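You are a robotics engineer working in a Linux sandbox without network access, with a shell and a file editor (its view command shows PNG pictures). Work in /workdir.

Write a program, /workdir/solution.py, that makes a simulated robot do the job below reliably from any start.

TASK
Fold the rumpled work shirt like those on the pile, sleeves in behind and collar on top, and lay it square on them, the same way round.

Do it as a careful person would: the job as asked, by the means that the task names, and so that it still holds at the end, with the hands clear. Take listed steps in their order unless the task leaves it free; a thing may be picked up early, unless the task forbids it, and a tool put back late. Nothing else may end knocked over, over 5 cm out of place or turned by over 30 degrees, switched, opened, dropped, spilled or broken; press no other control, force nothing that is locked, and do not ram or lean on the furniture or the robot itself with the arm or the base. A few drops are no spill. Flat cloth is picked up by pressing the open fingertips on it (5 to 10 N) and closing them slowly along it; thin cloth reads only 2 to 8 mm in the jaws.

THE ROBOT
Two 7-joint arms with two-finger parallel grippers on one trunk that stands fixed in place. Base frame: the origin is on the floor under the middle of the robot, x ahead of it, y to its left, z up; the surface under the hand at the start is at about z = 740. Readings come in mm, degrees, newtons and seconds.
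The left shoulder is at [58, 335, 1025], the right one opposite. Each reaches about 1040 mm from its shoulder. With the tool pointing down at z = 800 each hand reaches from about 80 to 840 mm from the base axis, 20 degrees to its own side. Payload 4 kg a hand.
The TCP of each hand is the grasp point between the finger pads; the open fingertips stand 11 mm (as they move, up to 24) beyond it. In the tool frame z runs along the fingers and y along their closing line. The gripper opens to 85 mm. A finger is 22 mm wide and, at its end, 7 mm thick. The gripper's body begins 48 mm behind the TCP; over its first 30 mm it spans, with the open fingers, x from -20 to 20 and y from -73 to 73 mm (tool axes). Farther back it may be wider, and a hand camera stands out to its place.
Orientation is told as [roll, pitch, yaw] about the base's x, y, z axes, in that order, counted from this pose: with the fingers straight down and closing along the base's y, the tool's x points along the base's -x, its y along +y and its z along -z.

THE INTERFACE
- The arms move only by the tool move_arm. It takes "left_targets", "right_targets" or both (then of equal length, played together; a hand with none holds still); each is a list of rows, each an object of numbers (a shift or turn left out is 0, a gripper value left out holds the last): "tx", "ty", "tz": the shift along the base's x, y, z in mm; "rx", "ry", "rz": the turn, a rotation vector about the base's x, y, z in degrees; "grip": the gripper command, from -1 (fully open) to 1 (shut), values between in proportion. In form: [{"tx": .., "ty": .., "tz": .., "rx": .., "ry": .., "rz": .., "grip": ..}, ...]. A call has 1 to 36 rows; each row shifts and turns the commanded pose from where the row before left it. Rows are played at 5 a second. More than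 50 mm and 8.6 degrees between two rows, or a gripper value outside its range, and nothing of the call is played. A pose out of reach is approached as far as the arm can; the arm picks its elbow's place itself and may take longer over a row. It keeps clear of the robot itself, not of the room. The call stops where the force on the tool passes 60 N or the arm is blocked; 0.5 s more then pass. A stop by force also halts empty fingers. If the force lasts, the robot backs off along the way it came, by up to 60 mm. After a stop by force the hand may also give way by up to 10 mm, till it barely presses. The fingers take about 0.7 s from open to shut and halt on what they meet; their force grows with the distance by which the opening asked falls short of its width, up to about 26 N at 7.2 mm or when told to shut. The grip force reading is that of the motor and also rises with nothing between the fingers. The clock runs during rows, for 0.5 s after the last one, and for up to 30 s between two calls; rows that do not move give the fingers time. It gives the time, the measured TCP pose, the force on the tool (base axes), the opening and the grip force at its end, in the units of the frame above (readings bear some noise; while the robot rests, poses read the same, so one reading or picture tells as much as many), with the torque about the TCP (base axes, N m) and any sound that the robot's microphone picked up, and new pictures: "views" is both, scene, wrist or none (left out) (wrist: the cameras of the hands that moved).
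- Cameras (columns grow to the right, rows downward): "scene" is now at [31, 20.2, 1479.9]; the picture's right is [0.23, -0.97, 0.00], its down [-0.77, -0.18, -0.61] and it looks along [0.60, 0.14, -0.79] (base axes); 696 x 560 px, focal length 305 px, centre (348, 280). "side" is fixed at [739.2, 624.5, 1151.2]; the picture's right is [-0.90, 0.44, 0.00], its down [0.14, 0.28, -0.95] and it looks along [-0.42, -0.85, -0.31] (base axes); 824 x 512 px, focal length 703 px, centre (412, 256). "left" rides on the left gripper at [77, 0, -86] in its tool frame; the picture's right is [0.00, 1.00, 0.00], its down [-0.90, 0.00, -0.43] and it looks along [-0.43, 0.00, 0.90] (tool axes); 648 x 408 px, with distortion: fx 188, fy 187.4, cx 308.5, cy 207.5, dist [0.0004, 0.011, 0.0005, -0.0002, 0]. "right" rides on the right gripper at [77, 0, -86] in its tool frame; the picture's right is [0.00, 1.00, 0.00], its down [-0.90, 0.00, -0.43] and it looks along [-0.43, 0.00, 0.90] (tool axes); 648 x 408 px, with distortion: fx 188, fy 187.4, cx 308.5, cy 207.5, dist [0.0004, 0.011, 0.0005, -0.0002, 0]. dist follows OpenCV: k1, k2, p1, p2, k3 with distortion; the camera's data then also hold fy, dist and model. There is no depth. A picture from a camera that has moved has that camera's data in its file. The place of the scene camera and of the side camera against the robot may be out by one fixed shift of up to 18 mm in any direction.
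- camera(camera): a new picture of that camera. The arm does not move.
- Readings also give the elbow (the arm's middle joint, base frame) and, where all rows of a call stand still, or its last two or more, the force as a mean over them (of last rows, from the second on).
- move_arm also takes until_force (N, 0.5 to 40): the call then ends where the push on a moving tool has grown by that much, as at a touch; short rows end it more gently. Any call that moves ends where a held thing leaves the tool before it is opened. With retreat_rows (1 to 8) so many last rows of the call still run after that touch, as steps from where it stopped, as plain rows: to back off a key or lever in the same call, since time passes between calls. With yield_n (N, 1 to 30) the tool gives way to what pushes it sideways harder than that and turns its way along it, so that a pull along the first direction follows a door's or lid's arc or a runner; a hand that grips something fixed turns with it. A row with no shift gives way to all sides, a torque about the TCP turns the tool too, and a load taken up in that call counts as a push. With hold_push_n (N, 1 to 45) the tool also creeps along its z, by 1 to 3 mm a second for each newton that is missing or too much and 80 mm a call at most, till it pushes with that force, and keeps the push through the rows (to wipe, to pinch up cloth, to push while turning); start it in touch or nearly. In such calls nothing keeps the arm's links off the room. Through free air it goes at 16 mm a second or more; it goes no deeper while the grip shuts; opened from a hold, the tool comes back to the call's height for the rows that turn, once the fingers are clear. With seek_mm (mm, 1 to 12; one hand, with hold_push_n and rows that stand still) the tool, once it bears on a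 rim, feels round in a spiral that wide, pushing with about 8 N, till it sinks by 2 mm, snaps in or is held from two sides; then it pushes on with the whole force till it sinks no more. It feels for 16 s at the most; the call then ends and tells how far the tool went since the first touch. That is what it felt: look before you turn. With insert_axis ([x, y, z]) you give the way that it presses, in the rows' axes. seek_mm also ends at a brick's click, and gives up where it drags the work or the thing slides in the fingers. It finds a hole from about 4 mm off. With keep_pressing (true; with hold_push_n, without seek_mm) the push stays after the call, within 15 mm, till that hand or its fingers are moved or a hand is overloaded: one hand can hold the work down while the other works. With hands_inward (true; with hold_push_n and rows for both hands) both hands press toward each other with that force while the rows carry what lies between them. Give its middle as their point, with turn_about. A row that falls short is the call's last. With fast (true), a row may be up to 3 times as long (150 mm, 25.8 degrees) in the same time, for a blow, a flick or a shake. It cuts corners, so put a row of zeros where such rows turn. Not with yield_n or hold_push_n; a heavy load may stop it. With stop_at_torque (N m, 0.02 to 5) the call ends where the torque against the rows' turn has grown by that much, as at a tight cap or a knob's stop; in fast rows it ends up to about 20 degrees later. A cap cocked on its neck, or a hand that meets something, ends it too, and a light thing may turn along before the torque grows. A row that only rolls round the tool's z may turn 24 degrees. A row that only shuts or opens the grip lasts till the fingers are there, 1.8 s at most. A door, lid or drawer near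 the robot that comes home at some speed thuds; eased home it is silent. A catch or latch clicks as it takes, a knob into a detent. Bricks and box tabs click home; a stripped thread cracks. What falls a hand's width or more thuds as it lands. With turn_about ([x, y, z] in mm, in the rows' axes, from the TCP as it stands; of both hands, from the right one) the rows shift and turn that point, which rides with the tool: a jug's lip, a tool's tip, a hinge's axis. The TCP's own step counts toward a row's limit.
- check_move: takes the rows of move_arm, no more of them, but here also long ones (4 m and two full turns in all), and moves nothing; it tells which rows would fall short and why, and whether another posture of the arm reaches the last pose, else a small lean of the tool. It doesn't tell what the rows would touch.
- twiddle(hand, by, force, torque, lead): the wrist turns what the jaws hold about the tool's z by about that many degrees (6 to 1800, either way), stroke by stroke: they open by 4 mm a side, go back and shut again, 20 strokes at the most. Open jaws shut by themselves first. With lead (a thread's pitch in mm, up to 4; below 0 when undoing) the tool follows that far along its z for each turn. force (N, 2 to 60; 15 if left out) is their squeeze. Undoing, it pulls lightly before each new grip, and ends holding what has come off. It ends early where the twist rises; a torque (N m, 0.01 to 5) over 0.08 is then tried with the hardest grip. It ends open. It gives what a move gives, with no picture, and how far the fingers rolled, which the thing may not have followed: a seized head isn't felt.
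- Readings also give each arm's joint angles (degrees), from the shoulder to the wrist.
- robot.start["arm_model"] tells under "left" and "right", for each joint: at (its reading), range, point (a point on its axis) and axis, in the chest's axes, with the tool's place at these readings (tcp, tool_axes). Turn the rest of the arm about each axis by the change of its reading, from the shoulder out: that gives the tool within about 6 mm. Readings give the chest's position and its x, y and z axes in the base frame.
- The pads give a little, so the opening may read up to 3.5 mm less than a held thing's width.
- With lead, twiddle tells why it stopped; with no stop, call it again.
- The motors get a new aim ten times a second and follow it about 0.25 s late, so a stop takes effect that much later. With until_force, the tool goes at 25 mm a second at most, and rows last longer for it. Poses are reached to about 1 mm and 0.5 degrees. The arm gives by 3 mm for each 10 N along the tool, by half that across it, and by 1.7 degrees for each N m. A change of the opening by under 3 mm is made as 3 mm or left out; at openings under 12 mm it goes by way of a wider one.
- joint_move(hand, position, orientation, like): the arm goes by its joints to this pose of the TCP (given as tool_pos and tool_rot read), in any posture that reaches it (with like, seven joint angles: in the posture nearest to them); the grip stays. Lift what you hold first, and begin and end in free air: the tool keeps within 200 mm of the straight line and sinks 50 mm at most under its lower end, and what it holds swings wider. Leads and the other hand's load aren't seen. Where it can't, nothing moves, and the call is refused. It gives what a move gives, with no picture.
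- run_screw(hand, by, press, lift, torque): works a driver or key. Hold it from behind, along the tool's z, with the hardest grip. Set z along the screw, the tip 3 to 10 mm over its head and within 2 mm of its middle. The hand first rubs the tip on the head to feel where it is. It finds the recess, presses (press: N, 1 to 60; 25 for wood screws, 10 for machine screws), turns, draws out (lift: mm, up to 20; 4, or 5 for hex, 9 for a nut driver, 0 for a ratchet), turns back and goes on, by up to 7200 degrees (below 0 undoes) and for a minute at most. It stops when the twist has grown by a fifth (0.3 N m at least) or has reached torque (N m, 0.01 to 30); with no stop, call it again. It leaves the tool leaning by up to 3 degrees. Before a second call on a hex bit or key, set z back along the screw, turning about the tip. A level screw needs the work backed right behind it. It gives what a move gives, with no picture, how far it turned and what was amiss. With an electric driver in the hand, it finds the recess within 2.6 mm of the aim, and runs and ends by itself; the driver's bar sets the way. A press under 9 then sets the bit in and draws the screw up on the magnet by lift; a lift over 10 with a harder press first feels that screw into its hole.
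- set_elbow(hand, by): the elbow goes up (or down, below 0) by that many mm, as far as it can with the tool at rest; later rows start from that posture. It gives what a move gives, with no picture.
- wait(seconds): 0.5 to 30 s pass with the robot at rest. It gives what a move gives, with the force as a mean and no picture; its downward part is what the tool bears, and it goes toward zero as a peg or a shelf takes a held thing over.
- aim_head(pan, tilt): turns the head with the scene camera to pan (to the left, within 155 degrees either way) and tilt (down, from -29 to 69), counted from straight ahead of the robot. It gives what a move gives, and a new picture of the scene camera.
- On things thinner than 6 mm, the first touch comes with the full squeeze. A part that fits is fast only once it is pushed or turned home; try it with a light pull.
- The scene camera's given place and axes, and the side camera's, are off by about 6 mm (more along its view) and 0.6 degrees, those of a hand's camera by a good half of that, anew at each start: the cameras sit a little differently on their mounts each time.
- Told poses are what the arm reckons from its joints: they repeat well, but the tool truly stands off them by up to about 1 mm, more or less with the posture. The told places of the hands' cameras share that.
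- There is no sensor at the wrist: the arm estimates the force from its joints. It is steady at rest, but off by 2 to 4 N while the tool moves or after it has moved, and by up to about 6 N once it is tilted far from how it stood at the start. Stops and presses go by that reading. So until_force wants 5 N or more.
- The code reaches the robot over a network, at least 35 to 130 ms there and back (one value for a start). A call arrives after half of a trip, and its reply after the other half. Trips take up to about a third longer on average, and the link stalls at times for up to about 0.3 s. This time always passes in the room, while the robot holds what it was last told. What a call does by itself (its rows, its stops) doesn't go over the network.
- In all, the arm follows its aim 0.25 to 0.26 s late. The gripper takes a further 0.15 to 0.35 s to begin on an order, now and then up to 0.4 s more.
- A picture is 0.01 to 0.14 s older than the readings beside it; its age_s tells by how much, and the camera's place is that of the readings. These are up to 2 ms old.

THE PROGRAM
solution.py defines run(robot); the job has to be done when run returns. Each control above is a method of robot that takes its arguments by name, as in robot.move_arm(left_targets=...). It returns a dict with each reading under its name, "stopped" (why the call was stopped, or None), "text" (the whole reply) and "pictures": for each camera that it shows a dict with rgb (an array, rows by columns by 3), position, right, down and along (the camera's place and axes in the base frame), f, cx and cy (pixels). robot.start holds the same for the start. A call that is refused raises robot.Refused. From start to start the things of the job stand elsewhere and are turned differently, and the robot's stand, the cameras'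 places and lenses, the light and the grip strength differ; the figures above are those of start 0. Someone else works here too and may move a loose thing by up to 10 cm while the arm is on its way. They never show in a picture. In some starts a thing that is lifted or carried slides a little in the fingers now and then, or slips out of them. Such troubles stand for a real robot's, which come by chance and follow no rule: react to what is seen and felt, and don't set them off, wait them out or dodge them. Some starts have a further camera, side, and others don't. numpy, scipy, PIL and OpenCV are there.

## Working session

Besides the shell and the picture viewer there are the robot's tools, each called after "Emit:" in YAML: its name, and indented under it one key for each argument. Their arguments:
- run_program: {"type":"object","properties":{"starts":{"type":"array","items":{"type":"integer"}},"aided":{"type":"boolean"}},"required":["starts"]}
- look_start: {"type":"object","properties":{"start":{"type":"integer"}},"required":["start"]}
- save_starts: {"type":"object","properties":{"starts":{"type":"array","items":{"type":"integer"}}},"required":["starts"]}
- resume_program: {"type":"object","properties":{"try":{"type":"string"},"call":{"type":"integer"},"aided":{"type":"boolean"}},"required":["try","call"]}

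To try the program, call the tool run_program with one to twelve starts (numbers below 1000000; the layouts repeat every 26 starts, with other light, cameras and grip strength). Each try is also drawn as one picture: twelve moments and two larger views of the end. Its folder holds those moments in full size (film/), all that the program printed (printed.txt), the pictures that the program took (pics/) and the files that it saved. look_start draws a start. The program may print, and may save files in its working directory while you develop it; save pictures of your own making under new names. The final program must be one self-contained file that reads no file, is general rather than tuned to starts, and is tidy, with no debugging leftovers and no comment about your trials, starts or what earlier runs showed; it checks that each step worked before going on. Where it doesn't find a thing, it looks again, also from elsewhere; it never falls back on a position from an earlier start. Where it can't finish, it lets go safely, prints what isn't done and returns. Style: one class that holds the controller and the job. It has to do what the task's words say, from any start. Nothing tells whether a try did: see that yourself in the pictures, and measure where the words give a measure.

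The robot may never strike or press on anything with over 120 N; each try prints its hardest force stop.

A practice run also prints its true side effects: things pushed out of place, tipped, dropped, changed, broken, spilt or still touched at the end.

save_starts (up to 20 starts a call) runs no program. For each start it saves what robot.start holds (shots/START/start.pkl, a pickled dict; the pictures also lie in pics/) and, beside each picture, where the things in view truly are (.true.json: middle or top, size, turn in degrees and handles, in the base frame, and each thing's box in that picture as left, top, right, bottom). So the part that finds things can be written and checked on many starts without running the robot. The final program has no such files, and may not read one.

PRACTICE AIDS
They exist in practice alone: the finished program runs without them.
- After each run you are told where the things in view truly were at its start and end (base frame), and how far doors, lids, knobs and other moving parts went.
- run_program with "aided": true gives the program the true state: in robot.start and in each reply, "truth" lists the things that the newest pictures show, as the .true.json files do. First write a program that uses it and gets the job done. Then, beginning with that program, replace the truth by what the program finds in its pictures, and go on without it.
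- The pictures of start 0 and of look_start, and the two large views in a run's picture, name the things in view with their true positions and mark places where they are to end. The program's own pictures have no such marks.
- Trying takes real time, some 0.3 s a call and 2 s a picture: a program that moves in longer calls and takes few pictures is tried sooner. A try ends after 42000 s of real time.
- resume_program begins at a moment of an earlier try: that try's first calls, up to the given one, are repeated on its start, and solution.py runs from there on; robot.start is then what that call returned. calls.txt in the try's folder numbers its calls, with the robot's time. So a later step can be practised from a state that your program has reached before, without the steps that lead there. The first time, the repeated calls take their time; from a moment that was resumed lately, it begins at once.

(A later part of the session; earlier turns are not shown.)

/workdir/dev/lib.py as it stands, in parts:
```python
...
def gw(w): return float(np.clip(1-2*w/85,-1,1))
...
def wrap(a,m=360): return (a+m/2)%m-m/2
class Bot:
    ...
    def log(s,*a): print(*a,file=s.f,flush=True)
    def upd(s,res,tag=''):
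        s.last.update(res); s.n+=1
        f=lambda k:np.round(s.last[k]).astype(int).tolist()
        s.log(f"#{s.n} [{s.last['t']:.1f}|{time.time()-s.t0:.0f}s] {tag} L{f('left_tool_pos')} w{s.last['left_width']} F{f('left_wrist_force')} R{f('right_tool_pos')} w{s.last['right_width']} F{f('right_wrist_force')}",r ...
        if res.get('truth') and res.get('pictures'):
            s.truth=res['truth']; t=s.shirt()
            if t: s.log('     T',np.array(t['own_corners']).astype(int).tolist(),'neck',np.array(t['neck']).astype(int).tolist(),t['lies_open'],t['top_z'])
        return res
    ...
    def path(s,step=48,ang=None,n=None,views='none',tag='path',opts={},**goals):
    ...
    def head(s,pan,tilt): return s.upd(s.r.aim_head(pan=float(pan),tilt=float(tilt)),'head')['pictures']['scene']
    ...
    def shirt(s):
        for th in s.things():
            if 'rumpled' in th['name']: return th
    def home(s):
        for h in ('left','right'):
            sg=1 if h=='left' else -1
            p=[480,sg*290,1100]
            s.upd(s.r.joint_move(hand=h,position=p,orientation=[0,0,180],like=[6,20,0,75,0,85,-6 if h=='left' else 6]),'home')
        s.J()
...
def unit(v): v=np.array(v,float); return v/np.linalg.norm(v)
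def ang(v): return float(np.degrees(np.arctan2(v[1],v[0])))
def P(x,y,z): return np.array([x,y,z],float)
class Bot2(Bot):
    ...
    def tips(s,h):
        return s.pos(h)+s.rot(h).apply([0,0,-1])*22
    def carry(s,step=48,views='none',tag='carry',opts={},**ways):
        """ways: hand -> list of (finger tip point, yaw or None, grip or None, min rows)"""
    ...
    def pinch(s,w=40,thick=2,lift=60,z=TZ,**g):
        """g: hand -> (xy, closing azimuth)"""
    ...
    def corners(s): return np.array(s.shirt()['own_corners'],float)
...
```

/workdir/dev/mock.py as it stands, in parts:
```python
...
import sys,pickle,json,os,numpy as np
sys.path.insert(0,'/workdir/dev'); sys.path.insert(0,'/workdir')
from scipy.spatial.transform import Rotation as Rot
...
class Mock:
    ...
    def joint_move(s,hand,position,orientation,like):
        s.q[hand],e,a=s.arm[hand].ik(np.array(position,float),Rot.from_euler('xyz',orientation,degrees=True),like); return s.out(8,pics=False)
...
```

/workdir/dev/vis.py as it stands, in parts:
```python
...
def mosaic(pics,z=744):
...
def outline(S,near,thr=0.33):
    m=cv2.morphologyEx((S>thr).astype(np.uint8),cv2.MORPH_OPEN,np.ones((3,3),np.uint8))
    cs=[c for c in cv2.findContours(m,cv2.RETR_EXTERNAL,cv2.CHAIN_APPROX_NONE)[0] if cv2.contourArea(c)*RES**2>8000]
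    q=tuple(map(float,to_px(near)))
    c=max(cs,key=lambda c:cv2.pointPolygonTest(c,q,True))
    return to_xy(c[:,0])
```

View /workdir/view/a.png

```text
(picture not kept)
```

```bash
cd /workdir; cat >> dev/lib.py <<'EOF'
from vis import mosaic,outline
HANDS=('left','right')
class Bot3(Bot2):
    def glide(s,step=48,views='none',tag='glide',ease=3,yaws={},pre={},post={},**ways):
        """both hands along polylines with eased ends; pre/post: extra way points for carry"""
        pts={h:np.array([s.tips(h) if not pre.get(h) else pre['_'+h]]+list(ways[h])) for h in ways}
        seg=np.max([np.linalg.norm(np.diff(p,axis=0),axis=1) for p in pts.values()],axis=0); cum=np.r_[0,np.cumsum(seg)]
        n=max(2,int(np.ceil(cum[-1]/(step*.93)))+ease)
        n=max([n]+[int(abs(yaws[h]-s.yaw[h])/7)+ease for h in yaws])
        v=np.minimum(1,np.minimum(np.arange(1,n+1),np.arange(n,0,-1))/(ease+1)); u=np.cumsum(v)/v.sum()
        out={}
        for h in ways:
            q=np.stack([np.interp(u*cum[-1],cum,pts[h][:,i]) for i in range(3)],1)
            out[h]=[(q[i],s.yaw[h]+(yaws.get(h,s.yaw[h])-s.yaw[h])*u[i]) for i in range(n)]+list(post.get(h,[]))
        return s.carry(step=step,views=views,tag=tag,**out)
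    def wipe(s,w=22,far=45,**g):
        s.carry(tag='wipe',**{h:[(None,None,gw(w)),(s.tips(h)+P(*unit(d[:2])*far,0),None,None,2),s.tips(h)+P(*unit(d[:2])*far,90)] for h,d in g.items()})
    def survey(s,edge,yc,near=None):
        pics=[]; xs=[edge+190,edge+480]
        if s.tips('left')[0]>edge+330: xs=xs[::-1]
        for x in xs:
            r=s.carry(step=130,views='wrist',tag='survey',left=[(P(x,yc+220,1080),180,-1)],right=[(P(x,yc-220,1080),180,-1)])
            pics+=[r['pictures'][h] for h in HANDS]
        S,C=mosaic(pics); import cv2; cv2.imwrite(f'map{s.n:02d}.png',C[:,:,::-1])
        s.o=outline(S,s.shirt()['centre'][:2]); return s.o
EOF
cat > solution.py <<'EOF'
import sys,os; sys.path.insert(0,'/workdir/dev')
from lib import *
def normal(o,p,r=45):
    q=o[np.linalg.norm(o-p[:2],axis=1)<r]
    import cv2
    g=np.stack(np.meshgrid(np.arange(-r,r+1,5),np.arange(-r,r+1,5)),-1).reshape(-1,2); g=g[np.hypot(*g.T)<=r]
    ins=np.array([cv2.pointPolygonTest(o.astype(np.float32),tuple(map(float,p[:2]+x)),False)>0 for x in g])
    return -unit(g[ins].mean(0)+1e-6)
def snap(o,p): return o[np.linalg.norm(o-p[:2],axis=1).argmin()]
def grab(b,pl,pr,inset=10):
    g={}
    for h,p in zip(HANDS,(pl,pr)):
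        p=snap(b.o,p); d=normal(b.o,p); g[h]=(p-d*inset,ang(d))
    b.pinch(**g)
def lay(b,yc,span,L,x0,sgn,turn=0,back=0):
    def at(x,z): return P(x,yc+span/2,z),P(x,yc-span/2,z)
    a=at(x0,TZ+L+40)
    b.glide(step=85,left=[a[0]],right=[a[1]],views='scene',tag='hang',yaws={h:b.yaw[h]+turn for h in HANDS})
    if back:
        f=x0+sgn*(L-back+10)
        pts=[at(x0+sgn*25,TZ+L-10),at(f,TZ+back-5),at(f-sgn*back*.6,TZ+back*.6),at(f-sgn*(back-10),TZ+12)]; sgn=-sgn
    else: pts=[at(x0+sgn*25,TZ+L-10),at(x0+sgn*(L*.8),TZ+L*.25),at(x0+sgn*(L+15),TZ+8)]
    b.glide(left=[p[0] for p in pts],right=[p[1] for p in pts],tag='lay',ease=1)
    b.wipe(left=P(sgn,.5,0),right=P(sgn,-.5,0))
def along(o,p,toward,d):
    i=np.linalg.norm(o-p[:2],axis=1).argmin(); c=[]
    for sg in (1,-1):
        j=i
        while np.linalg.norm(o[j%len(o)]-o[i])<d: j+=sg
        c.append(o[j%len(o)])
    return min(c,key=lambda q:np.linalg.norm(q-toward[:2]))
def batch(b):
    b.home()
    T=b.shirt(); c=np.array(T['centre']); k=[0,7,13,15,17,9].index(b.start)
    yc=60; edge={0:310,7:210,13:210,15:260,17:210,9:360}[b.start]; xc=edge+300
    h,o,sg=('right','left',1) if k%2==0 else ('left','right',-1)
    b.carry(step=110,**{o:[P(470,yc+sg*350,1100)]})
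    b.head(5,40)
    n=np.array(T['neck'])-c; a=np.arctan2(n[1],n[0])+np.radians(84)
    p=c+np.array([np.cos(a),np.sin(a),0])*95
    b.pinch(**{h:(p,np.degrees(a))},w=50,thick=6)
    b.glide(step=90,**{h:[P(xc,yc+sg*270,TZ+650)]},tag='lift')
    b.glide(**{h:[P(xc,yc+sg*250,TZ+570),P(xc,yc-sg*230,TZ+160)]},tag='line',ease=1)
    r=b.carry(step=120,**{o:[P(xc,yc+sg*290,950)]},views='wrist')
    S,C=mosaic([r['pictures'][o]]); b.o=outline(S,[xc,yc+sg*150]); tip_=b.o[np.linalg.norm(b.o-b.tips(h)[:2],axis=1).argmax()] if False else b.o[(b.o[:,1]*sg).argmax()]
    d=normal(b.o,tip_); b.pinch(**{o:(tip_-d*12,ang(d))})
    if k in (0,1,4): lay(b,yc,585,420,edge+560,-1)
    else: lay(b,yc,585,420,edge+90,1)
    b.survey(edge,yc); oc=b.corners(); neck=np.array(b.shirt()['neck'])
    far=b.o[np.abs(b.o[:,0]-oc[1][0]).argmax()]
    if k<2: pair,span,L=[oc[2],oc[3]],640,500
    elif k<4: pair,span,L=[along(b.o,snap(b.o,oc[2]),neck,135),oc[1]],545,570
    else: pair,span,L=[oc[2],oc[1]],490,600
    pair.sort(key=lambda p:-p[1]); grab(b,*pair)
    turn=wrap(90-ang(b.tips('left')-b.tips('right')))
    lay(b,yc,span,L,edge+40,1,turn=turn*.5)
    b.survey(edge,yc)
def frame(b):
    oc=b.corners(); c=(oc[0]+oc[1])/2; a=unit((oc[1]-oc[0])*[1,1,0]); u=P(a[1],-a[0],0); c[2]=TZ
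    return lambda x,y,z=0:c+a*x+u*y+P(0,0,z),a,u
def fold(b,sg):
    F,a,u=b.F; oc=b.corners(); near,far=('right','left') if sg>0 else ('left','right')
    H=snap(b.o,oc[1] if sg>0 else oc[0]); U=snap(b.o,oc[2] if sg>0 else oc[3])
    H=H-a[:2]*sg*10+u[:2]*18; U=U-a[:2]*sg*10-u[:2]*25
    for h,p in ((near,H),(far,U)): b.yaw[h]=b.yaw[h]
    b.pinch(**{near:(H,ang(a)),far:(U,ang(a))},lift=15)
    ways={}
    for h,p in ((near,H),(far,U)):
        q=P(*p,TZ)-F(0,0); x,y=q@a,q@u; r=abs(x)-140-12
        ways[h]=[F(sg*(140+r*np.cos(t)),y,10+.85*r*np.sin(t)+(4 if sg<0 else 0)) for t in np.radians([25,50,75,105,130,155,180])]
    b.glide(step=35,ease=1,tag='fold',**ways)
    b.wipe(**{h:-a*sg for h in HANDS},far=35)
def resumed(b):
    edge,yc=210,30
    b.yaw={h:180. for h in HANDS}
    b.head(5,40); b.survey(edge,yc); oc=b.corners()
    grab(b,oc[1],oc[0])
    lay(b,yc,460,590,edge+640,-1); b.survey(edge,yc)
    b.F=frame(b); F,a,u=b.F
    fold(b,1); b.survey(edge,yc); fold(b,-1); b.survey(edge,yc)
    pl,pr=snap(b.o,F(122,600)),snap(b.o,F(-122,600))
    b.pinch(left=(pl-u[:2]*12,ang(u)),right=(pr-u[:2]*12,ang(u)),thick=4,lift=20)
    w=np.linalg.norm(pl-pr); at=lambda x,z:(P(x,yc+w/2,TZ+z),P(x,yc-w/2,TZ+z))
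    pts=[at(edge+450,380),at(edge+300,590)]
    b.glide(left=[p[0] for p in pts],right=[p[1] for p in pts],views='scene',tag='hang')
    pts=[at(edge+325,540),at(edge+540,345),at(edge+400,300),at(edge+250,160),at(edge+185,14)]
    b.glide(left=[p[0] for p in pts],right=[p[1] for p in pts],tag='drape',ease=1)
    b.wipe(left=P(-1,0,0),right=P(-1,0,0)); b.survey(edge,yc)
    p=snap(b.o,P(edge+400,yc-200,0))
    b.pinch(right=(p+[0,14],90),thick=6,lift=15,w=55)
    b.glide(step=30,right=[P(p[0],p[1]-170,TZ+25)],tag='drag',views='scene')
    b.wipe(right=P(0,-1,0),w=35); b.survey(edge,yc)
def run(robot):
    b=Bot3(robot); b.log('wall',time.time())
    (resumed if robot.start['t']>0 else batch)(b)
    b.log('wall',time.time())
EOF
python3 - <<'EOF'
import sys,os; sys.path.insert(0,'/workdir/dev'); sys.path.insert(0,'/workdir')
import mock, lib, solution, numpy as np
th=np.linspace(0,2*np.pi,600); 
fake=lambda S,near: np.stack([520+300*np.cos(th),50+300*np.sin(th)],1)
lib.outline=fake; solution.outline=fake
for i,t in [(0,0),(7,0),(13,0),(15,0),(17,0),(9,0),(7,5)]:
    d=f'/tmp/mock_start{i}'; os.makedirs(d,exist_ok=True); os.chdir(d)
    if os.path.exists('log.txt'): os.remove('log.txt')
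    m=mock.Mock(i); m.start['t']=t
    if t: m.start['truth'][0]['own_corners']=[[240,-210,742],[240,270,742],[740,370,742],[740,-310,742]]; m.joint_move('left',[480,290,1100],[0,0,180],[6,20,0,75,0,85,0]); m.joint_move('right',[480,-290,1100],[0,0,180],[6,20,0,75,0,85,0]); m.start.update({k:v for k,v in m.st.items() if 'tool' in k})
    solution.run(m); print(i,m.st['t']); os.system("grep reach log.txt | cut -c1-230")
EOF
```

```text
0 58.200000000000024
7 58.000000000000014
13 60.00000000000001
15 59.20000000000001
17 60.00000000000001
9 60.199999999999996
7 83.39999999999999
```

```bash
cd /workdir && ls -la . dev runs && cat solution.py
```

```text
.:
total 44
drwxr-xr-x  8 agent agent 4096 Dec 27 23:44 .
drwxr-xr-x 22 root  root  4096 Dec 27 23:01 ..
drwxr-xr-x  3 agent agent 4096 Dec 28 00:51 dev
drwxr-xr-x  2 agent agent 4096 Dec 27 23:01 pics
drwxr-xr-x 27 agent agent 4096 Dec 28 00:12 runs
drwxr-xr-x 34 agent agent 4096 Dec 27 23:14 shots
-rw-r--r--  1 agent agent 5018 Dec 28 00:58 solution.py
drwxr-xr-x  3 agent agent 4096 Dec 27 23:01 start0
drwxr-xr-x  2 agent agent 4096 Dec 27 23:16 view

dev:
total 48
drwxr-xr-x 3 agent agent 4096 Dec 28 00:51 .
drwxr-xr-x 8 agent agent 4096 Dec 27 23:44 ..
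drwxr-xr-x 2 agent agent 4096 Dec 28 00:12 __pycache__
-rw-r--r-- 1 agent agent 1456 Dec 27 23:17 geo.py
-rw-r--r-- 1 agent agent 1764 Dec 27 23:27 kin.py
-rw-r--r-- 1 agent agent 9184 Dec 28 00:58 lib.py
-rw-r--r-- 1 agent agent 2846 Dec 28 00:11 mock.py
-rw-r--r-- 1 agent agent  888 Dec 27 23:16 montage.py
-rw-r--r-- 1 agent agent  747 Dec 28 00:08 pics.py
-rw-r--r-- 1 agent agent 1647 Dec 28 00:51 vis.py

runs:
total 108
drwxr-xr-x 27 agent agent 4096 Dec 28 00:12 .
drwxr-xr-x  8 agent agent 4096 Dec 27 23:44 ..
drwxr-xr-x  4 agent agent 4096 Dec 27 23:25 003_start0
drwxr-xr-x  4 agent agent 4096 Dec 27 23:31 004_start0
drwxr-xr-x  4 agent agent 4096 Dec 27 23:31 004_start1
drwxr-xr-x  4 agent agent 4096 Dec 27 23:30 004_start10
drwxr-xr-x  4 agent agent 4096 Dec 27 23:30 004_start14
drwxr-xr-x  4 agent agent 4096 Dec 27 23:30 004_start16
drwxr-xr-x  4 agent agent 4096 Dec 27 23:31 004_start2
drwxr-xr-x  4 agent agent 4096 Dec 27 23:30 004_start22
drwxr-xr-x  4 agent agent 4096 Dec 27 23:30 004_start3
drwxr-xr-x  4 agent agent 4096 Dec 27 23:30 004_start4
drwxr-xr-x  4 agent agent 4096 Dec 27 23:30 004_start5
drwxr-xr-x  4 agent agent 4096 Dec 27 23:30 004_start6
drwxr-xr-x  4 agent agent 4096 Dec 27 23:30 004_start7
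drwxr-xr-x  4 agent agent 4096 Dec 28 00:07 005_start0
drwxr-xr-x  4 agent agent 4096 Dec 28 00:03 005_start14
drwxr-xr-x  4 agent agent 4096 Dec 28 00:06 005_start15
drwxr-xr-x  4 agent agent 4096 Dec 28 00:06 005_start17
drwxr-xr-x  4 agent agent 4096 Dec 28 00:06 005_start23
drwxr-xr-x  4 agent agent 4096 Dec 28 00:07 005_start9
drwxr-xr-x  4 agent agent 4096 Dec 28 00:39 006_start0
drwxr-xr-x  4 agent agent 4096 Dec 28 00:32 006_start11
drwxr-xr-x  4 agent agent 4096 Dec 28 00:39 006_start13
drwxr-xr-x  4 agent agent 4096 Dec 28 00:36 006_start15
drwxr-xr-x  4 agent agent 4096 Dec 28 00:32 006_start17
drwxr-xr-x  4 agent agent 4096 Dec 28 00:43 006_start7
import sys,os; sys.path.insert(0,'/workdir/dev')
from lib import *
def normal(o,p,r=45):
    q=o[np.linalg.norm(o-p[:2],axis=1)<r]
    import cv2
    g=np.stack(np.meshgrid(np.arange(-r,r+1,5),np.arange(-r,r+1,5)),-1).reshape(-1,2); g=g[np.hypot(*g.T)<=r]
    ins=np.array([cv2.pointPolygonTest(o.astype(np.float32),tuple(map(float,p[:2]+x)),False)>0 for x in g])
    return -unit(g[ins].mean(0)+1e-6)
def snap(o,p): return o[np.linalg.norm(o-p[:2],axis=1).argmin()]
def grab(b,pl,pr,inset=10):
    g={}
    for h,p in zip(HANDS,(pl,pr)):
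        p=snap(b.o,p); d=normal(b.o,p); g[h]=(p-d*inset,ang(d))
    b.pinch(**g)
def lay(b,yc,span,L,x0,sgn,turn=0,back=0):
    def at(x,z): return P(x,yc+span/2,z),P(x,yc-span/2,z)
    a=at(x0,TZ+L+40)
    b.glide(step=85,left=[a[0]],right=[a[1]],views='scene',tag='hang',yaws={h:b.yaw[h]+turn for h in HANDS})
    if back:
        f=x0+sgn*(L-back+10)
        pts=[at(x0+sgn*25,TZ+L-10),at(f,TZ+back-5),at(f-sgn*back*.6,TZ+back*.6),at(f-sgn*(back-10),TZ+12)]; sgn=-sgn
    else: pts=[at(x0+sgn*25,TZ+L-10),at(x0+sgn*(L*.8),TZ+L*.25),at(x0+sgn*(L+15),TZ+8)]
    b.glide(left=[p[0] for p in pts],right=[p[1] for p in pts],tag='lay',ease=1)
    b.wipe(left=P(sgn,.5,0),right=P(sgn,-.5,0))
def along(o,p,toward,d):
    i=np.linalg.norm(o-p[:2],axis=1).argmin(); c=[]
    for sg in (1,-1):
        j=i
        while np.linalg.norm(o[j%len(o)]-o[i])<d: j+=sg
        c.append(o[j%len(o)])
    return min(c,key=lambda q:np.linalg.norm(q-toward[:2]))
def batch(b):
    b.home()
    T=b.shirt(); c=np.array(T['centre']); k=[0,7,13,15,17,9].index(b.start)
    yc=60; edge={0:310,7:210,13:210,15:260,17:210,9:360}[b.start]; xc=edge+300
    h,o,sg=('right','left',1) if k%2==0 else ('left','right',-1)
    b.carry(step=110,**{o:[P(470,yc+sg*350,1100)]})
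    b.head(5,40)
    n=np.array(T['neck'])-c; a=np.arctan2(n[1],n[0])+np.radians(84)
    p=c+np.array([np.cos(a),np.sin(a),0])*95
    b.pinch(**{h:(p,np.degrees(a))},w=50,thick=6)
    b.glide(step=90,**{h:[P(xc,yc+sg*270,TZ+650)]},tag='lift')
    b.glide(**{h:[P(xc,yc+sg*250,TZ+570),P(xc,yc-sg*230,TZ+160)]},tag='line',ease=1)
    r=b.carry(step=120,**{o:[P(xc,yc+sg*290,950)]},views='wrist')
    S,C=mosaic([r['pictures'][o]]); b.o=outline(S,[xc,yc+sg*150]); tip_=b.o[np.linalg.norm(b.o-b.tips(h)[:2],axis=1).argmax()] if False else b.o[(b.o[:,1]*sg).argmax()]
    d=normal(b.o,tip_); b.pinch(**{o:(tip_-d*12,ang(d))})
    if k in (0,1,4): lay(b,yc,585,420,edge+560,-1)
    else: lay(b,yc,585,420,edge+90,1)
    b.survey(edge,yc); oc=b.corners(); neck=np.array(b.shirt()['neck'])
    far=b.o[np.abs(b.o[:,0]-oc[1][0]).argmax()]
    if k<2: pair,span,L=[oc[2],oc[3]],640,500
    elif k<4: pair,span,L=[along(b.o,snap(b.o,oc[2]),neck,135),oc[1]],545,570
    else: pair,span,L=[oc[2],oc[1]],490,600
    pair.sort(key=lambda p:-p[1]); grab(b,*pair)
    turn=wrap(90-ang(b.tips('left')-b.tips('right')))
    lay(b,yc,span,L,edge+40,1,turn=turn*.5)
    b.survey(edge,yc)
def frame(b):
    oc=b.corners(); c=(oc[0]+oc[1])/2; a=unit((oc[1]-oc[0])*[1,1,0]); u=P(a[1],-a[0],0); c[2]=TZ
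    return lambda x,y,z=0:c+a*x+u*y+P(0,0,z),a,u
def fold(b,sg):
    F,a,u=b.F; oc=b.corners(); near,far=('right','left') if sg>0 else ('left','right')
    H=snap(b.o,oc[1] if sg>0 else oc[0]); U=snap(b.o,oc[2] if sg>0 else oc[3])
    H=H-a[:2]*sg*10+u[:2]*18; U=U-a[:2]*sg*10-u[:2]*25
    for h,p in ((near,H),(far,U)): b.yaw[h]=b.yaw[h]
    b.pinch(**{near:(H,ang(a)),far:(U,ang(a))},lift=15)
    ways={}
    for h,p in ((near,H),(far,U)):
        q=P(*p,TZ)-F(0,0); x,y=q@a,q@u; r=abs(x)-140-12
        ways[h]=[F(sg*(140+r*np.cos(t)),y,10+.85*r*np.sin(t)+(4 if sg<0 else 0)) for t in np.radians([25,50,75,105,130,155,180])]
    b.glide(step=35,ease=1,tag='fold',**ways)
    b.wipe(**{h:-a*sg for h in HANDS},far=35)
def resumed(b):
    edge,yc=210,30
    b.yaw={h:180. for h in HANDS}
    b.head(5,40); b.survey(edge,yc); oc=b.corners()
    grab(b,oc[1],oc[0])
    lay(b,yc,460,590,edge+640,-1); b.survey(edge,yc)
    b.F=frame(b); F,a,u=b.F
    fold(b,1); b.survey(edge,yc); fold(b,-1); b.survey(edge,yc)
    pl,pr=snap(b.o,F(122,600)),snap(b.o,F(-122,600))
    b.pinch(left=(pl-u[:2]*12,ang(u)),right=(pr-u[:2]*12,ang(u)),thick=4,lift=20)
    w=np.linalg.norm(pl-pr); at=lambda x,z:(P(x,yc+w/2,TZ+z),P(x,yc-w/2,TZ+z))
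    pts=[at(edge+450,380),at(edge+300,590)]
    b.glide(left=[p[0] for p in pts],right=[p[1] for p in pts],views='scene',tag='hang')
    pts=[at(edge+325,540),at(edge+540,345),at(edge+400,300),at(edge+250,160),at(edge+185,14)]
    b.glide(left=[p[0] for p in pts],right=[p[1] for p in pts],tag='drape',ease=1)
    b.wipe(left=P(-1,0,0),right=P(-1,0,0)); b.survey(edge,yc)
    p=snap(b.o,P(edge+400,yc-200,0))
    b.pinch(right=(p+[0,14],90),thick=6,lift=15,w=55)
    b.glide(step=30,right=[P(p[0],p[1]-170,TZ+25)],tag='drag',views='scene')
    b.wipe(right=P(0,-1,0),w=35); b.survey(edge,yc)
def run(robot):
    b=Bot3(robot); b.log('wall',time.time())
    (resumed if robot.start['t']>0 else batch)(b)
    b.log('wall',time.time())
```

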